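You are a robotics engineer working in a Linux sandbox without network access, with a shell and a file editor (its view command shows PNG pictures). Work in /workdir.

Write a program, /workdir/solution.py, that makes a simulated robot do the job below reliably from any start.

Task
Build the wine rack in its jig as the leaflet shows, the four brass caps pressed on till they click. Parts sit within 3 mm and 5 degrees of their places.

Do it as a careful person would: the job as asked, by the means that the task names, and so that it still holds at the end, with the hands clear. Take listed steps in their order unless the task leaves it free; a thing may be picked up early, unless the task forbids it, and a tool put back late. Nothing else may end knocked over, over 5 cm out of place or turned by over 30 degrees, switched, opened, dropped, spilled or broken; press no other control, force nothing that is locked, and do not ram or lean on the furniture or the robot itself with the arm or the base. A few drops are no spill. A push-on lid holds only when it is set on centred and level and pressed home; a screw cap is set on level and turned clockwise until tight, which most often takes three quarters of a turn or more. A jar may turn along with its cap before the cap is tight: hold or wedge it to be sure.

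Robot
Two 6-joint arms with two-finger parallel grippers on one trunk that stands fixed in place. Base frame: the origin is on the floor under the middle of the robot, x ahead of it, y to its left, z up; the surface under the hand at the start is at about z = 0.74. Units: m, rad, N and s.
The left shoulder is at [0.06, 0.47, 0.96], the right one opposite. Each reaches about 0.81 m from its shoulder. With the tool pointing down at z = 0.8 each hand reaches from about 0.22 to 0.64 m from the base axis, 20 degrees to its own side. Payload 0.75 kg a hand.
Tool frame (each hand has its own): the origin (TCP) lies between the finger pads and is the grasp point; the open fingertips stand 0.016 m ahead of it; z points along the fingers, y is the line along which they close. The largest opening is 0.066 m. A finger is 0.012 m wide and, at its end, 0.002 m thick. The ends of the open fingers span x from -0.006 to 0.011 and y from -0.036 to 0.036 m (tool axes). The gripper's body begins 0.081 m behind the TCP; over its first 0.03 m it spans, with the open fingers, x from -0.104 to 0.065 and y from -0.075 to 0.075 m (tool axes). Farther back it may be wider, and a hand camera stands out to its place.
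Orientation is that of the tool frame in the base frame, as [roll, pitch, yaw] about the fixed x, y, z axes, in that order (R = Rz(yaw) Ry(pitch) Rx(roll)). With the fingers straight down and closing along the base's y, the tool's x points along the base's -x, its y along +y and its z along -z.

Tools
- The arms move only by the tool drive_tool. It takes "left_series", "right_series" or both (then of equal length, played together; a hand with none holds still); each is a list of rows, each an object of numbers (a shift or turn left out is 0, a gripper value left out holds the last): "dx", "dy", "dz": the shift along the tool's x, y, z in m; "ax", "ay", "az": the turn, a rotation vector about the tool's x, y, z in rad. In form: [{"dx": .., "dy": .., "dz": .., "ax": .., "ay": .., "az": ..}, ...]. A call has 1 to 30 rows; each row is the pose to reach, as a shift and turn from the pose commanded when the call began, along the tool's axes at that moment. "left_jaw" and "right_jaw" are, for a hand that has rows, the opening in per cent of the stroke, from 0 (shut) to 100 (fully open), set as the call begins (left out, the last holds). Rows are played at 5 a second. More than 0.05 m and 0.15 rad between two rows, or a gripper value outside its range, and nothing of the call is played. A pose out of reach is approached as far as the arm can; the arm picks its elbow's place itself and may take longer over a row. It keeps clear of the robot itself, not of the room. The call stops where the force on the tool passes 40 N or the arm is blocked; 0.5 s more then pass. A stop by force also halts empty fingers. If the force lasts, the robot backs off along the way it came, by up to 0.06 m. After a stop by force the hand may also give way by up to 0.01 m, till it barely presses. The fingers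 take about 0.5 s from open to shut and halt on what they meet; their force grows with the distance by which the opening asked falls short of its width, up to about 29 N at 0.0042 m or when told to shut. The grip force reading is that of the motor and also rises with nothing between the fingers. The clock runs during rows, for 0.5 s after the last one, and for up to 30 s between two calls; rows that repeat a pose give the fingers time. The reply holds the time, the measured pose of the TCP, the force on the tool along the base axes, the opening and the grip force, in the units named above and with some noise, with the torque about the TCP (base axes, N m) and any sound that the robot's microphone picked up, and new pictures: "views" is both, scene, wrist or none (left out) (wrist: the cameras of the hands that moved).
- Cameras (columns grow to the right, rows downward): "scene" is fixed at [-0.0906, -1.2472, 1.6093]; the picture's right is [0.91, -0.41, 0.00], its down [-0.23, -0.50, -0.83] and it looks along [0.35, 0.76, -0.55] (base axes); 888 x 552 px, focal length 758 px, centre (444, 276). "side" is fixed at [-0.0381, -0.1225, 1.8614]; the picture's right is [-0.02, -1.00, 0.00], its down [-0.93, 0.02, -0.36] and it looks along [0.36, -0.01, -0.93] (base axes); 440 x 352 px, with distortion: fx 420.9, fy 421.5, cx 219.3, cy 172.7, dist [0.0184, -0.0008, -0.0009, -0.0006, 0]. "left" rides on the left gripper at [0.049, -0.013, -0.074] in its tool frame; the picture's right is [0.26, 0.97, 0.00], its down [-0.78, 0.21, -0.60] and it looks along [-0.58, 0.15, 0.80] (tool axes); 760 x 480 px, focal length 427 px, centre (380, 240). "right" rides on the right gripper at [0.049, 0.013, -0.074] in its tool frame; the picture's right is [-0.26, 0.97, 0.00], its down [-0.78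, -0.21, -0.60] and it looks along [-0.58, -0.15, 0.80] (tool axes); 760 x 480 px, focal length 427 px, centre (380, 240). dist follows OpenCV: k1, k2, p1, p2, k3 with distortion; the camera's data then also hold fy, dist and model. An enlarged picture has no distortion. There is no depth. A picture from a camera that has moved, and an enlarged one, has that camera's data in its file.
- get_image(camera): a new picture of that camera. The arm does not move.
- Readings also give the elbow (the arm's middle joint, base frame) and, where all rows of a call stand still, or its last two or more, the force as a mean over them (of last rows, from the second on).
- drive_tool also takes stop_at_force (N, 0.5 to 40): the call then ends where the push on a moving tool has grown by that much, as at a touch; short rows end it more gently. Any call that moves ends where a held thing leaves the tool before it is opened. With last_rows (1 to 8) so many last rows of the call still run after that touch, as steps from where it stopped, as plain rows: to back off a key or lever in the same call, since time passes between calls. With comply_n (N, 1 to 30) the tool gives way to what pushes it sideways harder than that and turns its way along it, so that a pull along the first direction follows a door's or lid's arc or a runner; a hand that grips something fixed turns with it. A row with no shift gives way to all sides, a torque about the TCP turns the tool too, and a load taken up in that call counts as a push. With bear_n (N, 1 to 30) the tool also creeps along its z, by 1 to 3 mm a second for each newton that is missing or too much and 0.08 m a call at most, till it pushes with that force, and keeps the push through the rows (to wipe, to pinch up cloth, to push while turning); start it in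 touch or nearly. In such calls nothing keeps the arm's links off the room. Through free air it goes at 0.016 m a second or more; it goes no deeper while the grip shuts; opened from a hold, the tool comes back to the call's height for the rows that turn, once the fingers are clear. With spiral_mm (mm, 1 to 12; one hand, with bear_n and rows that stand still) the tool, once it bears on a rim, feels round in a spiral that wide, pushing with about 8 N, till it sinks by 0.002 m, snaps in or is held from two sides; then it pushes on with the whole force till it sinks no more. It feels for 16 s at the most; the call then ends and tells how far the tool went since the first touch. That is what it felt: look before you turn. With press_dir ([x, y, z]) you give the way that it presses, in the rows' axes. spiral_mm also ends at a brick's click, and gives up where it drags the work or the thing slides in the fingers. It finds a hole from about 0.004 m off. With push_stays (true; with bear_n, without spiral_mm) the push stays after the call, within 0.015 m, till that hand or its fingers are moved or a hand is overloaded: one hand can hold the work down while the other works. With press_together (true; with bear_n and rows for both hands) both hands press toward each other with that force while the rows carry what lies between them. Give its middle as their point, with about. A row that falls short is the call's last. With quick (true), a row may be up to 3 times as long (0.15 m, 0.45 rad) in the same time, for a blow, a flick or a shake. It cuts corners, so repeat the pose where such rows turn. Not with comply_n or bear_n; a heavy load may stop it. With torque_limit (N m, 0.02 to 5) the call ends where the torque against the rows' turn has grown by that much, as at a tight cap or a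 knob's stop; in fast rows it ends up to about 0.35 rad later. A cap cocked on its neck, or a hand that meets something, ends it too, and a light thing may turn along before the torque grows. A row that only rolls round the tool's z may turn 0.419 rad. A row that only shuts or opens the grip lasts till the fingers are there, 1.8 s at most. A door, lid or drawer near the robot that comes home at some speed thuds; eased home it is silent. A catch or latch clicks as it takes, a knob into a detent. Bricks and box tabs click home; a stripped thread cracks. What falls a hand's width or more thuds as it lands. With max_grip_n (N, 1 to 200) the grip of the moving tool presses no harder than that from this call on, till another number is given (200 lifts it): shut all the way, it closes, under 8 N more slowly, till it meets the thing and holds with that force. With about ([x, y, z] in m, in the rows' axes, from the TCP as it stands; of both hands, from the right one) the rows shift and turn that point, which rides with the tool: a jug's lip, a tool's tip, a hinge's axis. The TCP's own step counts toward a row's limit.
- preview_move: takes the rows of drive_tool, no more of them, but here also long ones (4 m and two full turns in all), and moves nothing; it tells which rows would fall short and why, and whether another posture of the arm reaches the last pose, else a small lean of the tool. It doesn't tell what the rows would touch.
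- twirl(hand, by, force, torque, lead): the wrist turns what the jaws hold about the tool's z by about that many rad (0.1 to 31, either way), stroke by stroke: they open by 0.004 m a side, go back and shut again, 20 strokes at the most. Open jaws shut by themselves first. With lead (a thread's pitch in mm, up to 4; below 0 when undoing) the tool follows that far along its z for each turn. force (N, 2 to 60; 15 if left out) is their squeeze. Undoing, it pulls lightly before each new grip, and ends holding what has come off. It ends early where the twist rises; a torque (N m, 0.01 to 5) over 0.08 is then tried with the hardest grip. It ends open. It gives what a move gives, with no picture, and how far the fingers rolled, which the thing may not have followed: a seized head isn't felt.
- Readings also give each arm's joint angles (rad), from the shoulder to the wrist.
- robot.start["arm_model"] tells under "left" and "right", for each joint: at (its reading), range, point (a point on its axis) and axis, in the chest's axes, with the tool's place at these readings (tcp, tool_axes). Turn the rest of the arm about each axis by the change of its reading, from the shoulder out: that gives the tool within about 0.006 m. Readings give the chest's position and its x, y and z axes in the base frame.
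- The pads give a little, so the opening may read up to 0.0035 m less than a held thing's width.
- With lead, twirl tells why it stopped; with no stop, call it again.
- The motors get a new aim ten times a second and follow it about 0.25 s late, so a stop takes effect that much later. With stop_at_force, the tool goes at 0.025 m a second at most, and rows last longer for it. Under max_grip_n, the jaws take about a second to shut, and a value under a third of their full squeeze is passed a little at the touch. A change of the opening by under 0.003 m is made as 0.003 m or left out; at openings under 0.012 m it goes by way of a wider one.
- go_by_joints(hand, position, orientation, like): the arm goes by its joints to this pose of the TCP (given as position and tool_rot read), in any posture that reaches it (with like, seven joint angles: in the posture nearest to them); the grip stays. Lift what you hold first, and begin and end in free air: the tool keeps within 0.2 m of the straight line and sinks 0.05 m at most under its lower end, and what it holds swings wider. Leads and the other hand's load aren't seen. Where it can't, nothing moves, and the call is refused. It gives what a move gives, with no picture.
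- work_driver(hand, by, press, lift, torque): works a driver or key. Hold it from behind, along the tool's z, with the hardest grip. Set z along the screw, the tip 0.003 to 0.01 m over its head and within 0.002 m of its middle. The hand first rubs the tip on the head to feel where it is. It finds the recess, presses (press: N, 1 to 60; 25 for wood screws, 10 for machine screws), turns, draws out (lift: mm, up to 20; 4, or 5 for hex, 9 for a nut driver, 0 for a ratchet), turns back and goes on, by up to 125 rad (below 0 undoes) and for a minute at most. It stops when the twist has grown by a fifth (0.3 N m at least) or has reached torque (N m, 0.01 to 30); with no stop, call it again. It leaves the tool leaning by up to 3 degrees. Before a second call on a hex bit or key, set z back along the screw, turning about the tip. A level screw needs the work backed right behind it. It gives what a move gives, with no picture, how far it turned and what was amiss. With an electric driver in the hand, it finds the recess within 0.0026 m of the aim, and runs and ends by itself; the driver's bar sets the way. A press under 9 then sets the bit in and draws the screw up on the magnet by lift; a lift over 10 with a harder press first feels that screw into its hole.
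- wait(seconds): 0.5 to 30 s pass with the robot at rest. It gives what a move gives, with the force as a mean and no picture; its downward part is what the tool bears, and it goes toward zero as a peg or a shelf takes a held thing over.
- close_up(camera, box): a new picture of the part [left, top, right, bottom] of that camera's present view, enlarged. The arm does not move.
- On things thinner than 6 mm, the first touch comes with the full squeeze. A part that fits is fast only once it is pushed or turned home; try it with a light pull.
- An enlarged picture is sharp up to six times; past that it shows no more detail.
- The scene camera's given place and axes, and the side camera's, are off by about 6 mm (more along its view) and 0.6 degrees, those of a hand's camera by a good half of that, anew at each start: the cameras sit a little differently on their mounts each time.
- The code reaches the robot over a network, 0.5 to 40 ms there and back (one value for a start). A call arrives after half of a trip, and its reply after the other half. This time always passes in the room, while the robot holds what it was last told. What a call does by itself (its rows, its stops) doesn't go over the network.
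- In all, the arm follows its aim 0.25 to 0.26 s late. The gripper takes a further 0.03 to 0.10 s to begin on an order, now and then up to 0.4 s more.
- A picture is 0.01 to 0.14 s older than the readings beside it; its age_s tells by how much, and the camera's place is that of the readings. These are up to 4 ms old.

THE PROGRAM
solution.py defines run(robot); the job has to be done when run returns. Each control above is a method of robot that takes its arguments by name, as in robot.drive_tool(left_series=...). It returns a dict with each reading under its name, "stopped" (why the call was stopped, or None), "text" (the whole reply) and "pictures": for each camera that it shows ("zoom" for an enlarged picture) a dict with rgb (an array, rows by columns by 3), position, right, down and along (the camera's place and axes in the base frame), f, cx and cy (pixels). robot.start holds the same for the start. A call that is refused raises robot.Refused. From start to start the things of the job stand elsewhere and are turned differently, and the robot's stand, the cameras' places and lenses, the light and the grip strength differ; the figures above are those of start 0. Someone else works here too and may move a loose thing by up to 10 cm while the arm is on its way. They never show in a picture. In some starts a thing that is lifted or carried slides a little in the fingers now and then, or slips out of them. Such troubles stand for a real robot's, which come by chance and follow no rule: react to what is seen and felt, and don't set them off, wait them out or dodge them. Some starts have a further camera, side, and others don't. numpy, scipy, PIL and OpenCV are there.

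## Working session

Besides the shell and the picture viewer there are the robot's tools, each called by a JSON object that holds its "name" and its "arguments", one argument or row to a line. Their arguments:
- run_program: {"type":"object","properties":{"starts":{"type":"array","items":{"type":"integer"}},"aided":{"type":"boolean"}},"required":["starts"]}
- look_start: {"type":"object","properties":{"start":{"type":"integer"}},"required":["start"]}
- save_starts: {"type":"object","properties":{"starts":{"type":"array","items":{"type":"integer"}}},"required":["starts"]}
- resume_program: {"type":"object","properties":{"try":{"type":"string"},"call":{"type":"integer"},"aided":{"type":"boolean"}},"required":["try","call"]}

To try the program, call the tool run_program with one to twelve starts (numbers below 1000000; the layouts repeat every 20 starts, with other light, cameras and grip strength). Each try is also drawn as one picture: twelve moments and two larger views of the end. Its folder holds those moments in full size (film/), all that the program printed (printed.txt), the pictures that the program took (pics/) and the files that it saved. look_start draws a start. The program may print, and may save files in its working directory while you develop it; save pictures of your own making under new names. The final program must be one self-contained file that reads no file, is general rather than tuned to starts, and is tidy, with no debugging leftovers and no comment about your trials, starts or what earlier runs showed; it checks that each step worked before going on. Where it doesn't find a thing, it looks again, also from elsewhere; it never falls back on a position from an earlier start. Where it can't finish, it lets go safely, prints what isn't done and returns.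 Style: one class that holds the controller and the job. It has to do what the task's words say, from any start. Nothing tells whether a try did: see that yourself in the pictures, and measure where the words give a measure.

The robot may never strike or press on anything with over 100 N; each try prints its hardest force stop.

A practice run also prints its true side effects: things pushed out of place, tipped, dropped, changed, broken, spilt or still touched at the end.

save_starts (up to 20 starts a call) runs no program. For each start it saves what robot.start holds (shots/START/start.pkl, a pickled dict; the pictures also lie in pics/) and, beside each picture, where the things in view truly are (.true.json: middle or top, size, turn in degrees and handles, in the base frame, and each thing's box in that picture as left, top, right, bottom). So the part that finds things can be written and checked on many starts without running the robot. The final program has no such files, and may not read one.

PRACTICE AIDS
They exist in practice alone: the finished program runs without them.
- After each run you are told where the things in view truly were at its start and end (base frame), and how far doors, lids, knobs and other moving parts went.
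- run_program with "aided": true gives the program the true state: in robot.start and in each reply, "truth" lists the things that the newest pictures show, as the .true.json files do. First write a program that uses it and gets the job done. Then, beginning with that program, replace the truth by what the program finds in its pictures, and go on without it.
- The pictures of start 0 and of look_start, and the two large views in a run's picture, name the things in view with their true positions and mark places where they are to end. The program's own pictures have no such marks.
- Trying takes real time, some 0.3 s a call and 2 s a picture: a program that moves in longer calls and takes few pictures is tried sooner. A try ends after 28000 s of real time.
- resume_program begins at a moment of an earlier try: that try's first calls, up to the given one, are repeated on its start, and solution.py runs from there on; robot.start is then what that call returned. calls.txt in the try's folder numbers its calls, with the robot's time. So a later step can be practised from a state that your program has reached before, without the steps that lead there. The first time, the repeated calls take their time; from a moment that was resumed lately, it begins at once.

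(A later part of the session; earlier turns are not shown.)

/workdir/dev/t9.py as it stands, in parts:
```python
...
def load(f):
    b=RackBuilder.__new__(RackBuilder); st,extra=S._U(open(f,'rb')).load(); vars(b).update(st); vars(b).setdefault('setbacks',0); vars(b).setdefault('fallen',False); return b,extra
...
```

{"name": "run_program", "arguments": {
  "starts": [19,33,40,41,42,43,44,45,46,47,48,49]
}}

```text
start 19: the program ran to its end; ended at 1407 s after 841 calls; force stops 0; side effects: none; picture: runs/024_start19/film.png
truly, at the start (base frame, m): oak rail middle [0.318, 0.228, 0.749], turned -92.0 degrees; oak rail middle [0.385, -0.409, 0.749], turned -86.0 degrees; oak cross bar middle [0.485, -0.418, 0.749], turned -90.0 degrees; oak cross bar middle [0.424, 0.212, 0.749], turned -88.0 degrees; dark cross bar middle [0.555, 0.224, 0.749], turned -87.0 degrees; dark key bar middle [0.588, -0.386, 0.749], turned -91.0 degrees; oak rail middle [0.374, 0.191, 0.749], turned 92.0 degrees; oak rail middle [0.32, -0.279, 0.749], turned -81.0 degrees; oak cross bar middle [0.438, -0.401, 0.749], turned -89.0 degrees; oak cross bar middle [0.493, 0.186, 0.749], turned -93.0 degrees; dark cross bar middle [0.538, -0.374, 0.749], turned -92.0 degrees; dark key bar middle [0.627, 0.244, 0.749], turned -99.0 degrees; oak post middle [0.648, 0.09, 0.819], turned 90.0 degrees; oak post middle [0.648, 0.04, 0.819], turned 90.0 degrees; oak post middle [0.648, -0.01, 0.819], turned 90.0 degrees; oak post middle [0.648, -0.06, 0.819], turned 90.0 degrees
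truly, at the end (base frame, m): oak rail middle [0.361, -0.084, 0.881], turned 90.0 degrees; oak rail middle [0.569, -0.084, 0.881], turned -90.0 degrees; oak cross bar middle [0.465, -0.188, 0.758], turned -180.0 degrees; oak cross bar middle [0.465, 0.02, 0.758], turned 180.0 degrees; dark cross bar middle [0.465, -0.084, 0.881], turned -180.0 degrees; dark key bar middle [0.465, -0.084, 0.758], turned -90.0 degrees; oak rail middle [0.361, -0.084, 0.758], turned -90.0 degrees; oak rail middle [0.569, -0.084, 0.758], turned 90.0 degrees; oak cross bar middle [0.465, -0.188, 0.881], turned 180.0 degrees; oak cross bar middle [0.465, 0.02, 0.881], turned 0.0 degrees; dark cross bar middle [0.465, -0.084, 0.758], turned 0.0 degrees; dark key bar middle [0.465, -0.084, 0.881], turned -90.0 degrees; oak post middle [0.361, 0.02, 0.824], turned -30.0 degrees; oak post middle [0.569, 0.019, 0.824], turned 30.0 degrees; oak post middle [0.362, -0.188, 0.824], turned -165.0 degrees; oak post middle [0.57, -0.188, 0.824], turned 45.0 degrees
The rack is built; all caps have clicked.
built 20

start 33: the program ran to its end; ended at 1350 s after 833 calls; force stops 0; side effects: none; picture: runs/024_start33/film.png
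truly, at the start (base frame, m): oak rail middle [0.325, 0.256, 0.749], turned -100.0 degrees; oak rail middle [0.345, -0.373, 0.749], turned -100.0 degrees; oak cross bar middle [0.482, -0.375, 0.749], turned -91.0 degrees; oak cross bar middle [0.447, 0.204, 0.749], turned -93.0 degrees; dark cross bar middle [0.535, 0.218, 0.749], turned -92.0 degrees; dark key bar middle [0.597, -0.404, 0.749], turned -96.0 degrees; oak rail middle [0.396, 0.23, 0.749], turned -91.0 degrees; oak rail middle [0.287, -0.327, 0.749], turned -90.0 degrees; oak cross bar middle [0.425, -0.388, 0.749], turned -95.0 degrees; oak cross bar middle [0.492, 0.214, 0.749], turned -91.0 degrees; dark cross bar middle [0.54, -0.422, 0.749], turned -93.0 degrees; dark key bar middle [0.585, 0.191, 0.749], turned -90.0 degrees; oak post middle [0.648, 0.09, 0.819], turned 90.0 degrees; oak post middle [0.648, 0.04, 0.819], turned 90.0 degrees; oak post middle [0.648, -0.01, 0.819], turned 90.0 degrees; oak post middle [0.648, -0.06, 0.819], turned 90.0 degrees
truly, at the end (base frame, m): oak rail middle [0.362, -0.085, 0.881], turned 90.0 degrees; oak rail middle [0.569, -0.085, 0.758], turned 90.0 degrees; oak cross bar middle [0.466, -0.189, 0.881], turned 0.0 degrees; oak cross bar middle [0.465, 0.019, 0.758], turned 0.0 degrees; dark cross bar middle [0.466, -0.085, 0.881], turned 0.0 degrees; dark key bar middle [0.465, -0.085, 0.758], turned -90.0 degrees; oak rail middle [0.361, -0.085, 0.758], turned 90.0 degrees; oak rail middle [0.57, -0.085, 0.881], turned 90.0 degrees; oak cross bar middle [0.466, -0.189, 0.758], turned -180.0 degrees; oak cross bar middle [0.466, 0.019, 0.881], turned 0.0 degrees; dark cross bar middle [0.465, -0.085, 0.758], turned 0.0 degrees; dark key bar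 middle [0.466, -0.085, 0.881], turned -90.0 degrees; oak post middle [0.361, 0.019, 0.824], turned -30.0 degrees; oak post middle [0.569, 0.019, 0.824], turned 30.0 degrees; oak post middle [0.362, -0.189, 0.824], turned 32.0 degrees; oak post middle [0.57, -0.189, 0.824], turned 165.0 degrees
The rack is built; all caps have clicked.
built 20

start 40: the program ran to its end; ended at 1313 s after 790 calls; force stops 0; side effects: none; picture: runs/024_start40/film.png
truly, at the start (base frame, m): oak rail middle [0.27, 0.169, 0.749], turned -92.0 degrees; oak rail middle [0.338, -0.46, 0.749], turned -91.0 degrees; oak cross bar middle [0.435, -0.45, 0.749], turned -92.0 degrees; oak cross bar middle [0.394, 0.183, 0.749], turned -93.0 degrees; dark cross bar middle [0.487, 0.136, 0.749], turned -91.0 degrees; dark key bar middle [0.6, -0.488, 0.749], turned 95.0 degrees; oak rail middle [0.33, 0.168, 0.749], turned -99.0 degrees; oak rail middle [0.273, -0.402, 0.749], turned -86.0 degrees; oak cross bar middle [0.388, -0.428, 0.749], turned -90.0 degrees; oak cross bar middle [0.442, 0.164, 0.749], turned -91.0 degrees; dark cross bar middle [0.494, -0.43, 0.749], turned -84.0 degrees; dark key bar middle [0.536, 0.136, 0.749], turned -92.0 degrees; oak post middle [0.598, 0.04, 0.819], turned 90.0 degrees; oak post middle [0.598, -0.01, 0.819], turned 90.0 degrees; oak post middle [0.598, -0.06, 0.819], turned 90.0 degrees; oak post middle [0.598, -0.11, 0.819], turned 90.0 degrees
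truly, at the end (base frame, m): oak rail middle [0.312, -0.135, 0.881], turned 90.0 degrees; oak rail middle [0.519, -0.135, 0.881], turned 90.0 degrees; oak cross bar middle [0.415, -0.239, 0.758], turned 180.0 degrees; oak cross bar middle [0.416, -0.031, 0.758], turned 180.0 degrees; dark cross bar middle [0.416, -0.135, 0.881], turned 0.0 degrees; dark key bar middle [0.415, -0.135, 0.758], turned 90.0 degrees; oak rail middle [0.311, -0.135, 0.758], turned 90.0 degrees; oak rail middle [0.519, -0.135, 0.758], turned 90.0 degrees; oak cross bar middle [0.415, -0.239, 0.881], turned 180.0 degrees; oak cross bar middle [0.416, -0.031, 0.881], turned 0.0 degrees; dark cross bar middle [0.416, -0.135, 0.758], turned 180.0 degrees; dark key bar middle [0.416, -0.135, 0.881], turned -90.0 degrees; oak post middle [0.312, -0.031, 0.824], turned 14.0 degrees; oak post middle [0.311, -0.238, 0.824], turned 15.0 degrees; oak post middle [0.52, -0.031, 0.824], turned 90.0 degrees; oak post middle [0.519, -0.239, 0.824], turned -30.0 degrees
The rack is built; all caps have clicked.
built 20

start 41: the program ran to its end; ended at 1858 s after 1075 calls; force stops 5, the hardest at 52 N; side effects: none; picture: runs/024_start41/film.png
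truly, at the start (base frame, m): oak rail middle [0.315, 0.161, 0.749], turned -94.0 degrees; oak rail middle [0.397, -0.435, 0.749], turned -88.0 degrees; oak cross bar middle [0.484, -0.424, 0.749], turned -88.0 degrees; oak cross bar middle [0.432, 0.197, 0.749], turned -92.0 degrees; dark cross bar middle [0.548, 0.226, 0.749], turned -83.0 degrees; dark key bar middle [0.649, -0.436, 0.749], turned -79.0 degrees; oak rail middle [0.376, 0.181, 0.749], turned -83.0 degrees; oak rail middle [0.315, -0.416, 0.749], turned -96.0 degrees; oak cross bar middle [0.438, -0.384, 0.749], turned -90.0 degrees; oak cross bar middle [0.488, 0.202, 0.749], turned -88.0 degrees; dark cross bar middle [0.554, -0.359, 0.749], turned -102.0 degrees; dark key bar middle [0.6, 0.213, 0.749], turned -91.0 degrees; oak post middle [0.648, 0.09, 0.819], turned 90.0 degrees; oak post middle [0.648, 0.04, 0.819], turned 90.0 degrees; oak post middle [0.648, -0.01, 0.819], turned 90.0 degrees; oak post middle [0.648, -0.06, 0.819], turned 90.0 degrees
truly, at the end (base frame, m): oak rail middle [0.757, -0.099, 0.97], turned 88.0 degrees; oak rail middle [0.725, -0.1, 0.765], turned 90.0 degrees; oak cross bar middle [0.74, -0.203, 0.866], turned 0.0 degrees; oak cross bar middle [0.619, 0.005, 0.877], turned 164.0 degrees; dark cross bar middle [0.758, -0.101, 0.863], turned -2.0 degrees; dark key bar middle [0.638, -0.096, 0.869], turned 80.0 degrees; oak rail middle [0.361, -0.085, 0.758], turned 90.0 degrees; oak rail middle [0.598, -0.094, 0.773], turned 90.0 degrees; oak cross bar middle [0.618, -0.198, 0.874], turned 0.0 degrees; oak cross bar middle [0.743, 0.005, 0.869], turned -180.0 degrees; dark cross bar middle [0.635, -0.095, 0.87], turned -2.0 degrees; dark key bar middle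 [0.759, -0.1, 0.862], turned -92.0 degrees; oak post middle [0.668, 0.0, 0.776], turned 97.0 degrees; oak post middle [0.705, 0.009, 0.98], turned -126.0 degrees; oak post middle [0.53, -0.342, 0.75], turned -89.0 degrees; oak post middle [0.668, -0.201, 0.767], turned 71.0 degrees
Not done. Still to be fitted: cap, cap.
built 18

start 42: the program ran to its end; ended at 1321 s after 801 calls; force stops 0; side effects: none; picture: runs/024_start42/film.png
truly, at the start (base frame, m): oak rail middle [0.254, 0.346, 0.749], turned -92.0 degrees; oak rail middle [0.343, -0.333, 0.749], turned -87.0 degrees; oak cross bar middle [0.451, -0.259, 0.749], turned -89.0 degrees; oak cross bar middle [0.395, 0.339, 0.749], turned -87.0 degrees; dark cross bar middle [0.496, 0.304, 0.749], turned -91.0 degrees; dark key bar middle [0.536, -0.267, 0.749], turned -92.0 degrees; oak rail middle [0.321, 0.286, 0.749], turned -87.0 degrees; oak rail middle [0.272, -0.294, 0.749], turned -92.0 degrees; oak cross bar middle [0.408, -0.285, 0.749], turned -91.0 degrees; oak cross bar middle [0.449, 0.318, 0.749], turned -89.0 degrees; dark cross bar middle [0.496, -0.285, 0.749], turned -90.0 degrees; dark key bar middle [0.551, 0.313, 0.749], turned -94.0 degrees; oak post middle [0.598, 0.19, 0.819], turned 90.0 degrees; oak post middle [0.598, 0.14, 0.819], turned 90.0 degrees; oak post middle [0.598, 0.09, 0.819], turned 90.0 degrees; oak post middle [0.598, 0.04, 0.819], turned 90.0 degrees
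truly, at the end (base frame, m): oak rail middle [0.52, 0.015, 0.881], turned -90.0 degrees; oak rail middle [0.312, 0.015, 0.881], turned 90.0 degrees; oak cross bar middle [0.415, -0.089, 0.758], turned -180.0 degrees; oak cross bar middle [0.416, 0.119, 0.881], turned -180.0 degrees; dark cross bar middle [0.416, 0.015, 0.881], turned 0.0 degrees; dark key bar middle [0.416, 0.016, 0.758], turned -90.0 degrees; oak rail middle [0.311, 0.015, 0.758], turned 90.0 degrees; oak rail middle [0.519, 0.015, 0.758], turned 90.0 degrees; oak cross bar middle [0.416, -0.089, 0.881], turned -180.0 degrees; oak cross bar middle [0.416, 0.119, 0.758], turned -180.0 degrees; dark cross bar middle [0.416, 0.016, 0.758], turned 0.0 degrees; dark key bar middle [0.416, 0.015, 0.881], turned -90.0 degrees; oak post middle [0.312, 0.119, 0.824], turned -59.0 degrees; oak post middle [0.311, -0.089, 0.824], turned -15.0 degrees; oak post middle [0.52, 0.119, 0.824], turned 0.0 degrees; oak post middle [0.52, -0.089, 0.824], turned 75.0 degrees
The rack is built; all caps have clicked.
built 20

start 43: the program ran to its end; ended at 1518 s after 933 calls; force stops 0; side effects: none; picture: runs/024_start43/film.png
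truly, at the start (base frame, m): oak rail middle [0.332, 0.234, 0.749], turned -83.0 degrees; oak rail middle [0.378, -0.421, 0.749], turned -91.0 degrees; oak cross bar middle [0.481, -0.357, 0.749], turned -87.0 degrees; oak cross bar middle [0.448, 0.225, 0.749], turned -88.0 degrees; dark cross bar middle [0.544, 0.228, 0.749], turned -90.0 degrees; dark key bar middle [0.589, -0.411, 0.749], turned -90.0 degrees; oak rail middle [0.391, 0.217, 0.749], turned -87.0 degrees; oak rail middle [0.314, -0.398, 0.749], turned -94.0 degrees; oak cross bar middle [0.43, -0.36, 0.749], turned -86.0 degrees; oak cross bar middle [0.49, 0.199, 0.749], turned -89.0 degrees; dark cross bar middle [0.536, -0.403, 0.749], turned -89.0 degrees; dark key bar middle [0.639, 0.243, 0.749], turned -103.0 degrees; oak post middle [0.648, 0.09, 0.819], turned 90.0 degrees; oak post middle [0.648, 0.04, 0.819], turned 90.0 degrees; oak post middle [0.648, -0.01, 0.819], turned 90.0 degrees; oak post middle [0.648, -0.06, 0.819], turned 90.0 degrees
truly, at the end (base frame, m): oak rail middle [0.362, -0.084, 0.881], turned 90.0 degrees; oak rail middle [0.57, -0.085, 0.881], turned 90.0 degrees; oak cross bar middle [0.465, -0.189, 0.758], turned 180.0 degrees; oak cross bar middle [0.466, 0.019, 0.881], turned 0.0 degrees; dark cross bar middle [0.466, -0.085, 0.881], turned 180.0 degrees; dark key bar middle [0.466, -0.084, 0.758], turned -90.0 degrees; oak rail middle [0.361, -0.085, 0.758], turned 90.0 degrees; oak rail middle [0.569, -0.085, 0.758], turned 90.0 degrees; oak cross bar middle [0.466, -0.189, 0.881], turned 180.0 degrees; oak cross bar middle [0.466, 0.019, 0.758], turned 0.0 degrees; dark cross bar middle [0.466, -0.085, 0.758], turned 0.0 degrees; dark key bar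 middle [0.466, -0.085, 0.881], turned -90.0 degrees; oak post middle [0.362, 0.019, 0.824], turned -30.0 degrees; oak post middle [0.57, 0.019, 0.824], turned 27.0 degrees; oak post middle [0.57, -0.189, 0.824], turned 120.0 degrees; oak post middle [0.362, -0.188, 0.824], turned -1.0 degrees
The rack is built; all caps have clicked.
built 20

start 44: the program ran to its end; ended at 1329 s after 794 calls; force stops 0; side effects: none; picture: runs/024_start44/film.png
truly, at the start (base frame, m): oak rail middle [0.333, 0.237, 0.749], turned -96.0 degrees; oak rail middle [0.346, -0.399, 0.749], turned -89.0 degrees; oak cross bar middle [0.498, -0.364, 0.749], turned -89.0 degrees; oak cross bar middle [0.436, 0.206, 0.749], turned -95.0 degrees; dark cross bar middle [0.543, 0.242, 0.749], turned -89.0 degrees; dark key bar middle [0.596, -0.406, 0.749], turned -88.0 degrees; oak rail middle [0.385, 0.239, 0.749], turned -90.0 degrees; oak rail middle [0.292, -0.433, 0.749], turned 86.0 degrees; oak cross bar middle [0.418, -0.365, 0.749], turned -78.0 degrees; oak cross bar middle [0.495, 0.207, 0.749], turned -90.0 degrees; dark cross bar middle [0.545, -0.395, 0.749], turned -91.0 degrees; dark key bar middle [0.599, 0.224, 0.749], turned -93.0 degrees; oak post middle [0.648, 0.09, 0.819], turned 90.0 degrees; oak post middle [0.648, 0.04, 0.819], turned 90.0 degrees; oak post middle [0.648, -0.01, 0.819], turned 90.0 degrees; oak post middle [0.648, -0.06, 0.819], turned 90.0 degrees
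truly, at the end (base frame, m): oak rail middle [0.362, -0.086, 0.881], turned 90.0 degrees; oak rail middle [0.569, -0.085, 0.758], turned 90.0 degrees; oak cross bar middle [0.466, -0.189, 0.881], turned -180.0 degrees; oak cross bar middle [0.465, 0.019, 0.758], turned 0.0 degrees; dark cross bar middle [0.466, -0.085, 0.881], turned -180.0 degrees; dark key bar middle [0.465, -0.085, 0.758], turned -90.0 degrees; oak rail middle [0.361, -0.085, 0.758], turned 90.0 degrees; oak rail middle [0.57, -0.084, 0.881], turned 90.0 degrees; oak cross bar middle [0.466, -0.189, 0.758], turned -180.0 degrees; oak cross bar middle [0.465, 0.019, 0.881], turned 0.0 degrees; dark cross bar middle [0.465, -0.085, 0.758], turned 0.0 degrees; dark key bar middle [0.466, -0.085, 0.881], turned -90.0 degrees; oak post middle [0.361, 0.019, 0.824], turned -30.0 degrees; oak post middle [0.569, 0.019, 0.824], turned 30.0 degrees; oak post middle [0.362, -0.189, 0.824], turned 30.0 degrees; oak post middle [0.57, -0.188, 0.824], turned 45.0 degrees
The rack is built; all caps have clicked.
built 20

start 45: the program ran to its end; ended at 1276 s after 761 calls; force stops 0; side effects: none; picture: runs/024_start45/film.png
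truly, at the start (base frame, m): oak rail middle [0.252, 0.118, 0.749], turned -88.0 degrees; oak rail middle [0.346, -0.53, 0.749], turned -86.0 degrees; oak cross bar middle [0.44, -0.436, 0.749], turned -84.0 degrees; oak cross bar middle [0.381, 0.148, 0.749], turned -87.0 degrees; dark cross bar middle [0.496, 0.171, 0.749], turned -89.0 degrees; dark key bar middle [0.551, -0.462, 0.749], turned -91.0 degrees; oak rail middle [0.311, 0.136, 0.749], turned -85.0 degrees; oak rail middle [0.265, -0.351, 0.749], turned 93.0 degrees; oak cross bar middle [0.388, -0.434, 0.749], turned -90.0 degrees; oak cross bar middle [0.44, 0.162, 0.749], turned -85.0 degrees; dark cross bar middle [0.504, -0.46, 0.749], turned -88.0 degrees; dark key bar middle [0.537, 0.149, 0.749], turned -90.0 degrees; oak post middle [0.598, 0.04, 0.819], turned 90.0 degrees; oak post middle [0.598, -0.01, 0.819], turned 90.0 degrees; oak post middle [0.598, -0.06, 0.819], turned 90.0 degrees; oak post middle [0.598, -0.11, 0.819], turned 90.0 degrees
truly, at the end (base frame, m): oak rail middle [0.312, -0.135, 0.881], turned -90.0 degrees; oak rail middle [0.52, -0.135, 0.881], turned -90.0 degrees; oak cross bar middle [0.416, -0.239, 0.758], turned 180.0 degrees; oak cross bar middle [0.415, -0.031, 0.758], turned 0.0 degrees; dark cross bar middle [0.416, -0.135, 0.881], turned 180.0 degrees; dark key bar middle [0.416, -0.135, 0.758], turned -90.0 degrees; oak rail middle [0.311, -0.135, 0.758], turned 90.0 degrees; oak rail middle [0.519, -0.135, 0.758], turned -90.0 degrees; oak cross bar middle [0.416, -0.239, 0.881], turned 180.0 degrees; oak cross bar middle [0.415, -0.031, 0.881], turned 0.0 degrees; dark cross bar middle [0.415, -0.135, 0.758], turned 180.0 degrees; dark key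 bar middle [0.416, -0.135, 0.881], turned -90.0 degrees; oak post middle [0.311, -0.031, 0.824], turned 14.0 degrees; oak post middle [0.312, -0.239, 0.824], turned 30.0 degrees; oak post middle [0.52, -0.031, 0.824], turned 90.0 degrees; oak post middle [0.52, -0.239, 0.824], turned -31.0 degrees
The rack is built; all caps have clicked.
built 20

start 46: the program ran to its end; ended at 1206 s after 756 calls; force stops 0; side effects: none; picture: runs/024_start46/film.png
truly, at the start (base frame, m): oak rail middle [0.273, 0.195, 0.749], turned -85.0 degrees; oak rail middle [0.338, -0.454, 0.749], turned -88.0 degrees; oak cross bar middle [0.435, -0.423, 0.749], turned -96.0 degrees; oak cross bar middle [0.391, 0.188, 0.749], turned -94.0 degrees; dark cross bar middle [0.502, 0.187, 0.749], turned -88.0 degrees; dark key bar middle [0.567, -0.454, 0.749], turned -90.0 degrees; oak rail middle [0.329, 0.147, 0.749], turned -89.0 degrees; oak rail middle [0.259, -0.446, 0.749], turned -89.0 degrees; oak cross bar middle [0.388, -0.434, 0.749], turned -90.0 degrees; oak cross bar middle [0.458, 0.158, 0.749], turned -89.0 degrees; dark cross bar middle [0.521, -0.454, 0.749], turned -89.0 degrees; dark key bar middle [0.548, 0.138, 0.749], turned -91.0 degrees; oak post middle [0.598, 0.04, 0.819], turned 90.0 degrees; oak post middle [0.598, -0.01, 0.819], turned 90.0 degrees; oak post middle [0.598, -0.06, 0.819], turned 90.0 degrees; oak post middle [0.598, -0.11, 0.819], turned 90.0 degrees
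truly, at the end (base frame, m): oak rail middle [0.311, -0.136, 0.881], turned 90.0 degrees; oak rail middle [0.519, -0.135, 0.758], turned 90.0 degrees; oak cross bar middle [0.415, -0.239, 0.758], turned 180.0 degrees; oak cross bar middle [0.416, -0.031, 0.758], turned 180.0 degrees; dark cross bar middle [0.415, -0.135, 0.881], turned -180.0 degrees; dark key bar middle [0.415, -0.135, 0.758], turned -90.0 degrees; oak rail middle [0.311, -0.135, 0.758], turned 90.0 degrees; oak rail middle [0.519, -0.135, 0.881], turned 90.0 degrees; oak cross bar middle [0.415, -0.239, 0.881], turned -180.0 degrees; oak cross bar middle [0.416, -0.031, 0.881], turned 0.0 degrees; dark cross bar middle [0.415, -0.135, 0.758], turned 180.0 degrees; dark key bar middle [0.415, -0.135, 0.881], turned -90.0 degrees; oak post middle [0.312, -0.031, 0.824], turned 14.0 degrees; oak post middle [0.311, -0.239, 0.824], turned 15.0 degrees; oak post middle [0.52, -0.031, 0.824], turned 90.0 degrees; oak post middle [0.52, -0.239, 0.824], turned -30.0 degrees
The rack is built; all caps have clicked.
built 20

start 47: the program ran to its end; ended at 1228 s after 754 calls; force stops 0; side effects: none; picture: runs/024_start47/film.png
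truly, at the start (base frame, m): oak rail middle [0.253, 0.234, 0.749], turned -90.0 degrees; oak rail middle [0.325, -0.352, 0.749], turned -93.0 degrees; oak cross bar middle [0.438, -0.421, 0.749], turned -88.0 degrees; oak cross bar middle [0.389, 0.224, 0.749], turned -91.0 degrees; dark cross bar middle [0.496, 0.223, 0.749], turned -85.0 degrees; dark key bar middle [0.543, -0.368, 0.749], turned -89.0 degrees; oak rail middle [0.322, 0.222, 0.749], turned -89.0 degrees; oak rail middle [0.265, -0.407, 0.749], turned -96.0 degrees; oak cross bar middle [0.376, -0.376, 0.749], turned 87.0 degrees; oak cross bar middle [0.438, 0.211, 0.749], turned -94.0 degrees; dark cross bar middle [0.489, -0.367, 0.749], turned -89.0 degrees; dark key bar middle [0.552, 0.223, 0.749], turned -94.0 degrees; oak post middle [0.598, 0.09, 0.819], turned 90.0 degrees; oak post middle [0.598, 0.04, 0.819], turned 90.0 degrees; oak post middle [0.598, -0.01, 0.819], turned 90.0 degrees; oak post middle [0.598, -0.06, 0.819], turned 90.0 degrees
truly, at the end (base frame, m): oak rail middle [0.311, -0.085, 0.758], turned 90.0 degrees; oak rail middle [0.519, -0.085, 0.758], turned 90.0 degrees; oak cross bar middle [0.415, -0.189, 0.758], turned -180.0 degrees; oak cross bar middle [0.415, 0.019, 0.881], turned 0.0 degrees; dark cross bar middle [0.415, -0.085, 0.881], turned 0.0 degrees; dark key bar middle [0.415, -0.085, 0.758], turned -90.0 degrees; oak rail middle [0.311, -0.086, 0.881], turned 90.0 degrees; oak rail middle [0.52, -0.084, 0.881], turned 90.0 degrees; oak cross bar middle [0.416, -0.189, 0.881], turned 0.0 degrees; oak cross bar middle [0.415, 0.019, 0.758], turned 0.0 degrees; dark cross bar middle [0.415, -0.085, 0.758], turned -180.0 degrees; dark key bar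 middle [0.415, -0.085, 0.881], turned -90.0 degrees; oak post middle [0.311, 0.018, 0.824], turned -45.0 degrees; oak post middle [0.519, 0.019, 0.824], turned 75.0 degrees; oak post middle [0.312, -0.19, 0.824], turned 31.0 degrees; oak post middle [0.52, -0.188, 0.824], turned -14.0 degrees
The rack is built; all caps have clicked.
built 20

start 48: the program ran to its end; ended at 1343 s after 801 calls; force stops 0; side effects: none; picture: runs/024_start48/film.png
truly, at the start (base frame, m): oak rail middle [0.303, 0.01, 0.749], turned 82.0 degrees; oak rail middle [0.393, -0.375, 0.749], turned -92.0 degrees; oak cross bar middle [0.477, -0.371, 0.749], turned -91.0 degrees; oak cross bar middle [0.446, 0.238, 0.749], turned -91.0 degrees; dark cross bar middle [0.546, 0.216, 0.749], turned -93.0 degrees; dark key bar middle [0.657, -0.424, 0.749], turned 86.0 degrees; oak rail middle [0.385, 0.23, 0.749], turned -82.0 degrees; oak rail middle [0.323, -0.342, 0.749], turned 98.0 degrees; oak cross bar middle [0.438, -0.384, 0.749], turned -90.0 degrees; oak cross bar middle [0.489, 0.199, 0.749], turned -89.0 degrees; dark cross bar middle [0.554, -0.482, 0.749], turned -80.0 degrees; dark key bar middle [0.606, 0.233, 0.749], turned -93.0 degrees; oak post middle [0.648, 0.09, 0.819], turned 90.0 degrees; oak post middle [0.648, 0.04, 0.819], turned 90.0 degrees; oak post middle [0.648, -0.01, 0.819], turned 90.0 degrees; oak post middle [0.648, -0.06, 0.819], turned 90.0 degrees
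truly, at the end (base frame, m): oak rail middle [0.361, -0.085, 0.758], turned 90.0 degrees; oak rail middle [0.569, -0.085, 0.881], turned -90.0 degrees; oak cross bar middle [0.466, -0.189, 0.758], turned -180.0 degrees; oak cross bar middle [0.465, 0.019, 0.881], turned -180.0 degrees; dark cross bar middle [0.465, -0.085, 0.881], turned -180.0 degrees; dark key bar middle [0.465, -0.085, 0.758], turned 90.0 degrees; oak rail middle [0.361, -0.085, 0.881], turned 90.0 degrees; oak rail middle [0.569, -0.085, 0.758], turned -90.0 degrees; oak cross bar middle [0.465, -0.189, 0.881], turned -180.0 degrees; oak cross bar middle [0.465, 0.019, 0.758], turned 0.0 degrees; dark cross bar middle [0.465, -0.085, 0.758], turned 0.0 degrees; dark key bar middle [0.465, -0.085, 0.881], turned -90.0 degrees; oak post middle [0.361, 0.018, 0.824], turned -30.0 degrees; oak post middle [0.568, 0.019, 0.824], turned 30.0 degrees; oak post middle [0.362, -0.189, 0.824], turned -165.0 degrees; oak post middle [0.57, -0.189, 0.824], turned 45.0 degrees
The rack is built; all caps have clicked.
built 20

start 49: the program ran to its end; ended at 1198 s after 744 calls; force stops 0; side effects: none; picture: runs/024_start49/film.png
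truly, at the start (base frame, m): oak rail middle [0.27, 0.073, 0.749], turned 88.0 degrees; oak rail middle [0.34, -0.407, 0.749], turned -91.0 degrees; oak cross bar middle [0.439, -0.376, 0.749], turned -87.0 degrees; oak cross bar middle [0.515, 0.232, 0.749], turned -86.0 degrees; dark cross bar middle [0.638, 0.242, 0.749], turned -88.0 degrees; dark key bar middle [0.556, -0.428, 0.749], turned -83.0 degrees; oak rail middle [0.356, 0.182, 0.749], turned -77.0 degrees; oak rail middle [0.264, -0.381, 0.749], turned -96.0 degrees; oak cross bar middle [0.383, -0.352, 0.749], turned -89.0 degrees; oak cross bar middle [0.443, 0.183, 0.749], turned -82.0 degrees; dark cross bar middle [0.489, -0.388, 0.749], turned -91.0 degrees; dark key bar middle [0.577, 0.245, 0.749], turned -94.0 degrees; oak post middle [0.598, 0.09, 0.819], turned 90.0 degrees; oak post middle [0.598, 0.04, 0.819], turned 90.0 degrees; oak post middle [0.598, -0.01, 0.819], turned 90.0 degrees; oak post middle [0.598, -0.06, 0.819], turned 90.0 degrees
truly, at the end (base frame, m): oak rail middle [0.312, -0.084, 0.758], turned 90.0 degrees; oak rail middle [0.52, -0.085, 0.881], turned 90.0 degrees; oak cross bar middle [0.416, -0.189, 0.758], turned 180.0 degrees; oak cross bar middle [0.416, 0.019, 0.881], turned 0.0 degrees; dark cross bar middle [0.416, -0.085, 0.881], turned 180.0 degrees; dark key bar middle [0.416, -0.085, 0.758], turned 90.0 degrees; oak rail middle [0.312, -0.085, 0.881], turned 90.0 degrees; oak rail middle [0.52, -0.085, 0.758], turned 90.0 degrees; oak cross bar middle [0.416, -0.189, 0.881], turned 180.0 degrees; oak cross bar middle [0.416, 0.019, 0.758], turned 0.0 degrees; dark cross bar middle [0.416, -0.085, 0.758], turned 180.0 degrees; dark key bar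 middle [0.416, -0.085, 0.881], turned -90.0 degrees; oak post middle [0.312, 0.019, 0.824], turned -46.0 degrees; oak post middle [0.52, 0.019, 0.824], turned 74.0 degrees; oak post middle [0.312, -0.189, 0.824], turned 30.0 degrees; oak post middle [0.52, -0.189, 0.824], turned 30.0 degrees
The rack is built; all caps have clicked.
built 20
```

```bash
cd /workdir/runs/024_start41; grep -nE 'PLAN|False|LOSE|survey|STOP|HEARD|failed|ASIDE|LETGO|EXC|END' dbg.txt | cut -c1-220 | sed -n 14,90p
```

```text
112:222 393 PLAN 4 middle right cost 0.0 tilt 6 roll 0 at [-20.0,0.0,-0.5] from [89.6,-274.2,-0.0] to [0.0,0.0,9.0] 1.2s
130:257 448 PLAN 5 key right cost 0.5 tilt 6 roll 0 at [20.0,0.0,-0.5] from [184.0,-351.8,0.5] to [0.0,0.0,9.0] 1.3s
148:289 501 PLAN 6 post right cost 1.2 tilt 60 roll 0 at [0.0,0.0,93.8] from [181.3,74.5,13.7] to [-104.0,-104.0,18.0] 10.3s
166:323 569 PLAN 7 post left cost 1.1 tilt 60 roll 0 at [0.0,0.0,93.8] from [182.7,124.9,13.7] to [-104.0,104.0,18.0] 6.7s
184:358 640 PLAN 8 post right cost 0.6 tilt 48 roll 0 at [0.0,0.0,80.1] from [183.1,24.7,13.7] to [104.0,-104.0,18.0] 4.8s
202:389 696 PLAN 9 post left cost 0.5 tilt 48 roll 0 at [0.0,0.0,80.1] from [182.9,174.8,13.3] to [104.0,104.0,18.0] 3.9s
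220:418 736 PLAN 10 rail right cost 0.2 tilt 36 roll 0 at [20.0,0.0,1.0] from [-68.3,-350.4,0.6] to [104.0,0.0,132.0] 0.9s
238:453 792 PLAN 11 rail left cost 0.1 tilt 24 roll 0 at [-20.0,0.0,0.6] from [-150.8,246.0,0.4] to [-104.0,0.0,132.0] 0.6s
256:485 844 PLAN 12 cross left cost 0.1 tilt 24 roll 0 at [20.0,0.0,0.6] from [23.0,287.4,0.7] to [0.0,104.0,132.0] 0.9s
274:518 897 PLAN 13 cross right cost 0.0 tilt 6 roll 0 at [-20.0,0.0,-0.5] from [19.2,-338.5,0.2] to [0.0,-104.0,132.0] 0.4s
287:543 934  enter False [[-0.1,-0.4,6.1],[-0.0,-1.3,-0.1]]
297:556 946 PLAN 14 middle left cost 2.2 tilt 6 roll 0 at [20.0,0.0,-0.5] from [82.4,310.9,-0.0] to [-160.0,212.0,1.0] 2.7s
309:577 984 PLAN 14 middle right cost 1.2 tilt 30 roll 0 at [36.0,-0.0,0.8] from [-159.8,212.0,1.0] to [0.0,0.0,132.0] 0.5s
327:616 1051 PLAN 15 key left cost 1.1 tilt 36 roll 0 at [52.0,0.0,1.0] from [135.1,298.5,-0.3] to [0.0,0.0,132.0] 0.5s
346:650 1105 PLAN 16 cap right cost 0.0 tilt 12 roll 0 at [0.0,0.0,7.9] from [57.4,-172.4,-8.4] to [-104.0,-104.0,143.0] 2.3s
367:685 1162    HEARD snap
371:686 1164 PLAN 17 cap right cost 0.1 tilt 18 roll 0 at [0.0,0.0,8.3] from [169.5,-185.9,-8.6] to [-104.0,104.0,143.0] 1.6s
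392:726 1224    HEARD snap
396:727 1226 PLAN 18 cap right cost 0.4 tilt 36 roll 0 at [0.0,0.0,9.0] from [-159.6,-28.3,-9.1] to [104.0,-104.0,143.0] 0.9s
402:738 1247    STOP stopped in row 10 (right hand): the force on the tool passed its limit at 42 N (the readin
403:738 1247    HEARD pop
404:740 1249    STOP stopped in row 4 (right hand): the force on the tool passed its limit at 52 N (the reading
405:742 1254    HEARD thud
407:747 1258   obs False r 0.0mm 0.00d l 0.0mm 0.00d part [0.0,-0.0,-0.0] [0.0, 0.0, 0.0]  3.5s
408:747 1258  ASIDE
409:753 1282   obs False r 0.0mm 0.00d part [0.0,-0.0,-0.0] [0.0, 0.0, 0.0]  1.0s
411:755 1282   obs False r 0.0mm 0.00d l 0.0mm 0.00d part [0.0,-0.0,-0.0] [0.0, 0.0, 0.0]  2.6s
413:758 1287   obs False r 0.0mm 0.00d l 0.0mm 0.00d part [0.0,-0.0,-0.0] [0.0, 0.0, 0.0]  2.7s
415:764 1296   obs False r 0.0mm 0.00d l 0.0mm 0.00d part [-0.0,-0.0,0.0] [-0.0, -0.0, 0.0]  2.9s
416:764 1296  LOSE cap [105.5,-171.7,-5.3]
417:764 1296  release False [1.5,0.3,2.7]
419:773 1313   obs False r 0.0mm 0.00d  1.7s
420:776 1318   obs False r 0.0mm 0.00d  2.1s
421:776 1318 survey [] []
422:776 1318 PLAN 18 cap right cost 0.1 tilt 24 roll 0 at [-0.0,0.0,8.6] from [110.7,-159.1,-8.0] to [104.0,-104.0,143.0] 0.9s
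423:779 1327   obs False r 0.0mm 0.00d part [-0.0,0.0,-0.0] [0.0, 0.0, -0.0]  1.2s
424:779 1327  LOSE cap [110.7,-159.1,-8.0]
425:779 1327  take False width 32.0
426:785 1340   obs False l 0.0mm 0.00d  2.8s
427:788 1347   obs False l 0.0mm 0.00d  0.8s
428:791 1351   obs False l 0.0mm 0.00d  0.1s
430:797 1358   obs False l 0.0mm 0.00d  0.1s
431:800 1362   obs False l 0.0mm 0.00d  0.5s
432:803 1367   obs False l 0.0mm 0.00d  2.0s
433:809 1379   obs False r 0.0mm 0.00d  2.1s
435:815 1389   obs False r 0.0mm 0.00d  0.1s
436:818 1393   obs False r 0.0mm 0.00d  0.9s
437:821 1397   obs False r 0.0mm 0.00d  0.1s
438:824 1400   obs False r 0.0mm 0.00d  0.1s
439:827 1404   obs False r 0.0mm 0.00d  1.3s
441:833 1413   obs False r 0.0mm 0.00d  1.4s
442:836 1418   obs False r 0.0mm 0.00d  1.6s
443:836 1418 survey [] []
444:836 1418 PLAN 18 cap right cost 0.8 tilt 36 roll 0 at [0.0,0.0,9.0] from [203.6,-124.6,-8.4] to [104.0,-104.0,143.0] 0.8s
445:840 1430   obs False r 0.0mm 0.00d part [0.0,0.0,0.0] [-0.0, -0.0, -0.0]  1.0s
446:840 1430  LOSE cap [203.6,-124.6,-8.4]
447:840 1430  take False width 32.0
448:843 1436   obs False r 0.0mm 0.00d  1.2s
449:846 1441   obs False r 0.0mm 0.00d  2.1s
450:849 1447   obs False r 0.0mm 0.00d  2.3s
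451:849 1447 survey ['cap'] []
452:854 1460   obs False l 0.0mm 0.00d  2.2s
453:857 1466   obs False l 0.0mm 0.00d  1.1s
454:860 1471   obs False l 0.0mm 0.00d  0.1s
456:866 1478   obs False l 0.0mm 0.00d  0.1s
458:872 1486   obs False l 0.0mm 0.00d  1.9s
459:877 1497   obs False r 0.0mm 0.00d  2.1s
460:880 1503   obs False r 0.0mm 0.00d  1.1s
461:883 1508   obs False r 0.0mm 0.00d  0.2s
462:886 1512   obs False r 0.0mm 0.00d  0.8s
463:889 1516   obs False r 0.0mm 0.00d  0.2s
464:892 1520   obs False r 0.0mm 0.00d  0.4s
465:895 1524   obs False r 0.0mm 0.00d  1.6s
466:895 1524 survey ['cap'] [('cap', '[203.6,-123.8,-8.0]')]
467:898 1530   obs False r 0.0mm 0.00d  0.7s
468:901 1536   obs False r 0.0mm 0.00d  1.6s
469:904 1540   obs False r 0.0mm 0.00d  1.6s
```

View /workdir/runs/024_start41/film.png

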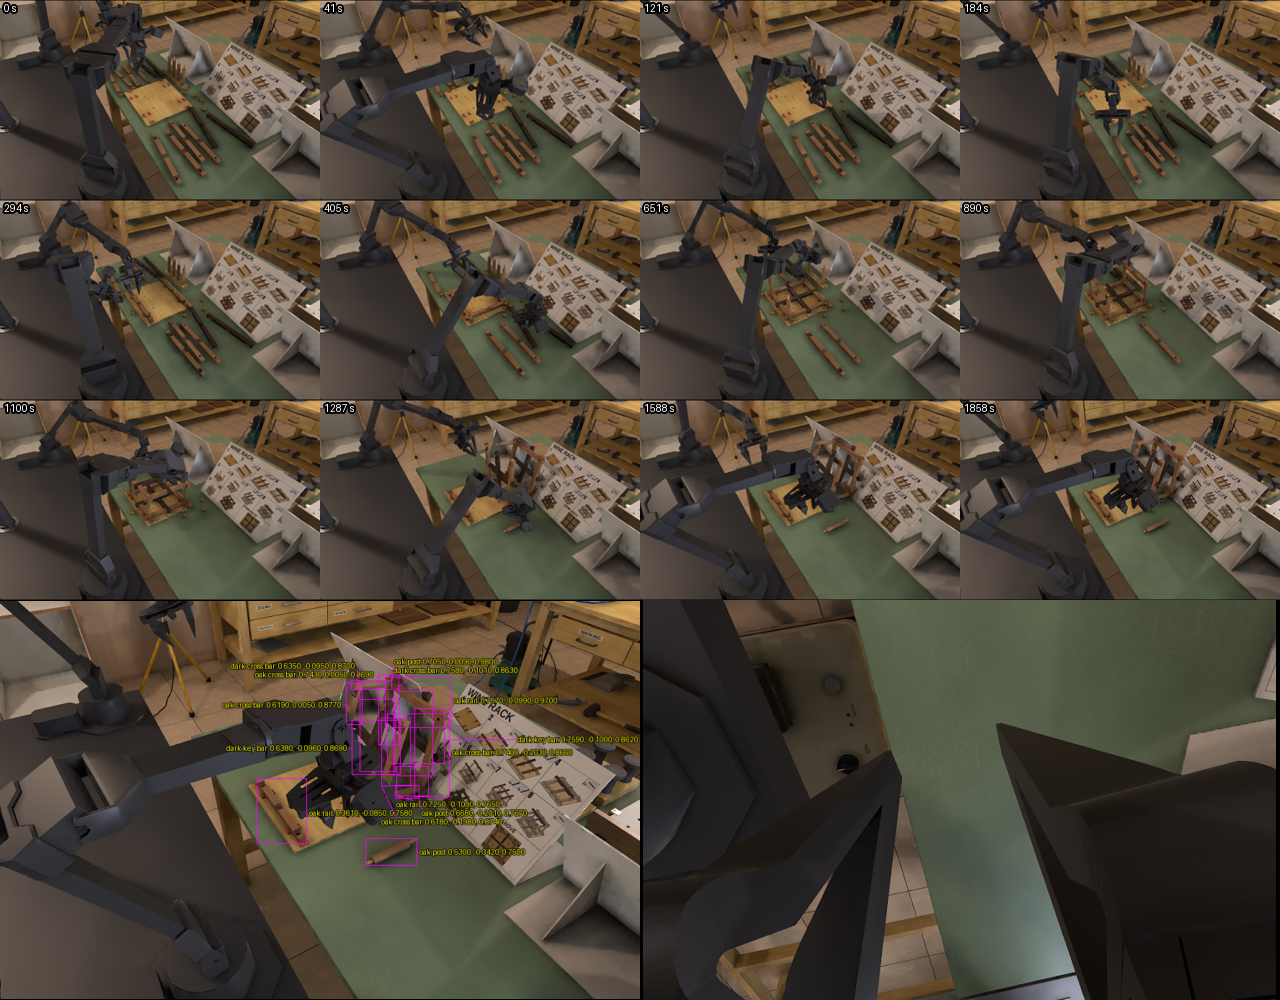

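```bash
cd /workdir/runs/024_start41; sed -n 390,408p dbg.txt | cut -c1-200; cd /workdir/dev; python3 - <<'E'
from t9 import *
A=pickle.load(open('../runs/024_start41/all.pkl','rb'))
for n,name,w,k,r,c in A:
    if 726<=n<=743 and 'right_position' in r:
        print(n,name,[ (a,len(v)) for a,v in k.items() if 'series' in a],'t %.1f'%r['time'],np.round(r['right_position'],3),np.round(r['right_contact_force'],1),np.round(r['right_joint angles'],2), 'w',r['right_width'], (r.get('stopped') or '')[:200])
print([r['text'] for n,name,w,k,r,c in A if n==738][0][:900])
D=pickle.load(open('../runs/024_start41/drives.pkl','rb'))
for d in D:
    if 737<=d[0]<=742:
        print(d[0],d[1],'q0',d[2].round(2),'end',d[5].round(2)); print(d[3].round(2))
E
```

```text
724 1221   push [0.6,0.8,-1.1] [0.4, -0.2, -0.1] [-0.4, 0.5, 9.4] [2, 29, 17, -11, 5, 3]
725 1223   push [0.1,1.3,-0.8] [0.1, -0.3, -0.0] [1.2, 1.2, 12.4] [2, 36, 22, -9, 2, 2]
726 1224    HEARD snap
726 1224   push [-0.1,0.9,-0.3] [-0.2, -0.2, 0.0] [-0.9, -2.6, 14.3] [1, 44, 20, -7, 8, -2]
727 1226  press True
727 1226  release True [1.1,0.4,-2.0]
727 1226 PLAN 18 cap right cost 0.4 tilt 36 roll 0 at [0.0,0.0,9.0] from [-159.6,-28.3,-9.1] to [104.0,-104.0,143.0] 0.9s
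731 1236   obs True r 0.3mm 0.11d part [-0.1,-0.2,-0.1] [0.0, 0.1, -0.2]  [sup 0.56 part 33,43/51 fill 0.90] 0.2s
732 1238   settle True 1 [[-0.4,-0.4,2.5],[-0.4,-0.4,2.5]]
733 1240   settle True 1 [[0.7,0.4,-0.4],[0.7,0.4,-0.4]]
736 1243   obs True r 0.3mm 0.05d part [0.0,-0.0,-1.8] [0.0, 0.4, 0.0]  [sup 0.54 part 36,55/68 fill 0.87] 0.2s
736 1243  take True width 20.4
738 1247    STOP stopped in row 10 (right hand): the force on the tool passed its limit at 42 N (the readin
738 1247    HEARD pop
740 1249    STOP stopped in row 4 (right hand): the force on the tool passed its limit at 52 N (the reading
742 1254    HEARD thud
745 1258  watcher True [-157.0,195.7,144.9] 0.3s
747 1258   obs False r 0.0mm 0.00d l 0.0mm 0.00d part [0.0,-0.0,-0.0] [0.0, 0.0, 0.0]  3.5s
747 1258  ASIDE
726 drive_tool [('right_series', 3)] t 1223.7 [0.357 0.022 0.92 ] [-0.9 -2.6 14.3] [0.98 0.61 0.   1.17 0.15 1.05 2.39] w 0.0 
727 drive_tool [('right_series', 8)] t 1225.8 [0.358 0.005 0.954] [-4.6 -7.2 -5.1] [0.96 0.53 0.   1.19 0.16 1.12 2.38] w 0.0 
728 drive_tool [('right_series', 20)] t 1231.5 [ 0.306 -0.046  0.934] [ -6.9 -18.   -3.8] [ 1.16  0.6   0.    1.13 -0.27  1.55  0.26] w 0.032 
729 drive_tool [('right_series', 20)] t 1235.4 [ 0.285 -0.068  0.804] [0.5 2.5 3.8] [ 1.27  0.85  0.    1.25 -0.5   1.49 -0.77] w 0.032 
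730 go_by_joints [] t 1236.1 [ 0.285 -0.069  0.805] [ -2.9 -10.3  -1.9] [ 1.27  0.85  0.    1.25 -0.5   1.49 -0.77] w 0.032 
732 drive_tool [('right_series', 6)] t 1238.2 [ 0.292 -0.081  0.77 ] [ 1.3  4.8 -3.5] [ 1.25  0.89  0.    1.31 -0.52  1.4  -0.74] w 0.032 
733 drive_tool [('right_series', 5)] t 1239.7 [ 0.298 -0.094  0.754] [-3.8 -8.1 -0.2] [ 1.23  0.89  0.    1.36 -0.53  1.34 -0.73] w 0.032 
734 drive_tool [('right_series', 3)] t 1241.0 [ 0.298 -0.093  0.755] [-0.3  0.9  0.7] [ 1.23  0.89  0.    1.36 -0.53  1.34 -0.73] w 0.0204 
735 drive_tool [('right_series', 7)] t 1243.1 [ 0.287 -0.07   0.788] [ 1.3  4.5 -2.7] [ 1.26  0.87  0.    1.27 -0.5   1.44 -0.75] w 0.0204 
737 drive_tool [('right_series', 20)] t 1244.8 [ 0.287 -0.07   0.79 ] [ -2.6 -11.7   0.9] [ 1.26  0.87  0.    1.26 -0.5   1.45 -0.75] w 0.0204 
738 drive_tool [('right_series', 20)] t 1247.3 [ 0.342 -0.165  0.785] [-3.6 -6.4  0.8] [ 1.08  0.6   0.    1.8  -0.69  0.98 -1.36] w 0.0202 stopped in row 10 (right hand): the force on the tool passed its limit at 42 N (the readings are from after the stop); the commanded pose is now the measured one
739 go_by_joints [] t 1248.1 [ 0.342 -0.165  0.785] [-4.1 -5.9 -1.7] [ 1.08  0.6   0.    1.8  -0.69  0.98 -1.36] w 0.0202 
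740 drive_tool [('right_series', 14)] t 1249.2 [ 0.345 -0.162  0.801] [-3.8  1.   4.2] [ 1.05  0.56  0.    1.78 -0.59  1.   -1.52] w 0.0204 stopped in row 4 (right hand): the force on the tool passed its limit at 52 N (the readings are from after the stop); the commanded pose is now the measured one
741 go_by_joints [] t 1250.0 [ 0.343 -0.161  0.8  ] [-4.2 -2.1 -3.6] [ 1.05  0.56  0.    1.78 -0.59  1.   -1.52] w 0.0202 
742 drive_tool [('right_series', 14)] t 1253.5 [ 0.557 -0.176  0.943] [-2.6 -3.2 -2.6] [ 0.66  0.48  0.    1.44 -0.58  0.76 -2.27] w 0.0202 
743 go_by_joints [] t 1254.2 [ 0.556 -0.177  0.943] [-7.2 -6.2 -3.7] [ 0.66  0.48  0.    1.43 -0.58  0.76 -2.27] w 0.0202 
time: 1247.3
left_position: [0.3963, 0.1442, 1.0056]
left_tool_rot: [-2.101, -0.574, 2.97]
left_contact_force: [0.3, 0.1, 0.1]
left_wrist_torque: [-0.02, -0.03, 0.0]
left_width: 0.0298
left_grip_force: 0.0
left_joint angles: [0.375, 0.417, 0.0, 1.564, 1.127, 1.489, 0.229]
left_elbow: [0.2239, 0.4051, 1.2098]
right_position: [0.3422, -0.165, 0.7847]
right_tool_rot: [2.878, -0.512, -0.166]
right_contact_force: [-3.6, -6.4, 0.8]
right_wrist_torque: [0.26, -0.19, 0.16]
right_width: 0.0202
right_grip_force: 33.1
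right_joint angles: [1.082, 0.599, 0.0, 1.801, -0.693, 0.983, -1.36]
right_elbow: [0.1631, -0.2769, 1.174]
right joints allow a turn about the tool's z of: [4.363, -1.571]
chest position: [-0.0, -0.0001, 0.9601]
chest axes: [[1.0, 0.0, 0.0001], [0.0, 1.0, -0.0001], [-0.0001, 0.0001, 1.0]]
heard: pop
stops so far: 1, the hardest at 42 N
stopped in row 10 (right hand): the force on the 
738 right q0 [ 1.26  0.87  1.27 -0.5   1.44 -0.75] end [ 1.08  0.6   1.8  -0.69  0.98 -1.36]
[[ 1.27  0.87  1.22 -0.5   1.48 -0.76]
 [ 1.3   0.87  1.14 -0.49  1.57 -0.78]
 [ 1.32  0.87  1.06 -0.48  1.65 -0.8 ]
 [ 1.33  0.86  0.99 -0.49  1.7  -0.83]
 [ 1.33  0.83  0.95 -0.52  1.73 -0.88]
 [ 1.33  0.8   0.9  -0.54  1.76 -0.93]
 [ 1.33  0.77  0.86 -0.57  1.79 -0.97]
 [ 1.33  0.74  0.82 -0.6   1.82 -1.02]
 [ 1.33  0.71  0.77 -0.63  1.85 -1.07]
 [ 1.33  0.68  0.73 -0.65  1.88 -1.12]
 [ 1.33  0.65  0.68 -0.68  1.91 -1.16]
 [ 1.33  0.62  0.64 -0.71  1.93 -1.21]
 [ 1.33  0.59  0.6  -0.74  1.96 -1.26]
 [ 1.33  0.56  0.55 -0.76  1.99 -1.31]
 [ 1.33  0.53  0.51 -0.79  2.02 -1.35]
 [ 1.33  0.5   0.46 -0.82  2.05 -1.4 ]
 [ 1.28  0.49  0.48 -0.78  2.01 -1.51]
 [ 1.23  0.49  0.49 -0.75  1.97 -1.61]
 [ 1.17  0.48  0.5  -0.72  1.93 -1.72]
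 [ 1.12  0.47  0.51 -0.69  1.89 -1.83]
 [ 1.07  0.47  0.52 -0.66  1.85 -1.93]
 [ 1.02  0.46  0.53 -0.62  1.81 -2.04]
 [ 0.97  0.45  0.54 -0.59  1.77 -2.15]
 [ 0.92  0.44  0.55 -0.56  1.73 -2.25]
 [ 0.86  0.44  0.57 -0.53  1.7  -2.36]
 [ 0.81  0.43  0.58 -0.5   1.66 -2.46]
 [ 0.76  0.42  0.59 -0.46  1.62 -2.57]
 [ 0.74  0.41  0.65 -0.45  1.56 -2.6 ]
 [ 0.74  0.4   0.75 -0.47  1.47 -2.56]
 [ 0.74  0.38  0.86 -0.48  1.39 -2.52]
 [ 0.74  0.36  0.97 -0.49  1.31 -2.48]
 [ 0.74  0.34  1.07 -0.5   1.23 -2.44]
 [ 0.73  0.33  1.18 -0.52  1.15 -2.4 ]
 [ 0.73  0.31  1.29 -0.53  1.07 -2.36]
 [ 0.73  0.29  1.39 -0.54  0.99 -2.32]
 [ 0.73  0.28  1.5  -0.55  0.9  -2.28]
 [ 0.71  0.34  1.48 -0.56  0.85 -2.28]
 [ 0.69  0.41  1.46 -0.57  0.8  -2.28]
 [ 0.66  0.47  1.44 -0.58  0.75 -2.27]
 [ 0.66  0.47  1.44 -0.58  0.75 -2.27]]
740 right q0 [ 1.08  0.6   1.8  -0.69  0.98 -1.36] end [ 1.05  0.56  1.77 -0.59  1.   -1.52]
[[ 0.73  0.28  1.5  -0.55  0.9  -2.28]
 [ 0.71  0.34  1.48 -0.56  0.85 -2.28]
 [ 0.69  0.41  1.46 -0.57  0.8  -2.28]
 [ 0.66  0.47  1.44 -0.58  0.75 -2.27]
 [ 0.66  0.47  1.44 -0.58  0.75 -2.27]]
742 right q0 [ 1.05  0.56  1.77 -0.59  1.   -1.52] end [ 0.67  0.48  1.43 -0.58  0.76 -2.27]
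[[ 0.73  0.28  1.5  -0.55  0.9  -2.28]
 [ 0.71  0.34  1.48 -0.56  0.85 -2.28]
 [ 0.69  0.41  1.46 -0.57  0.8  -2.28]
 [ 0.66  0.47  1.44 -0.58  0.75 -2.27]
 [ 0.66  0.47  1.44 -0.58  0.75 -2.27]]
```

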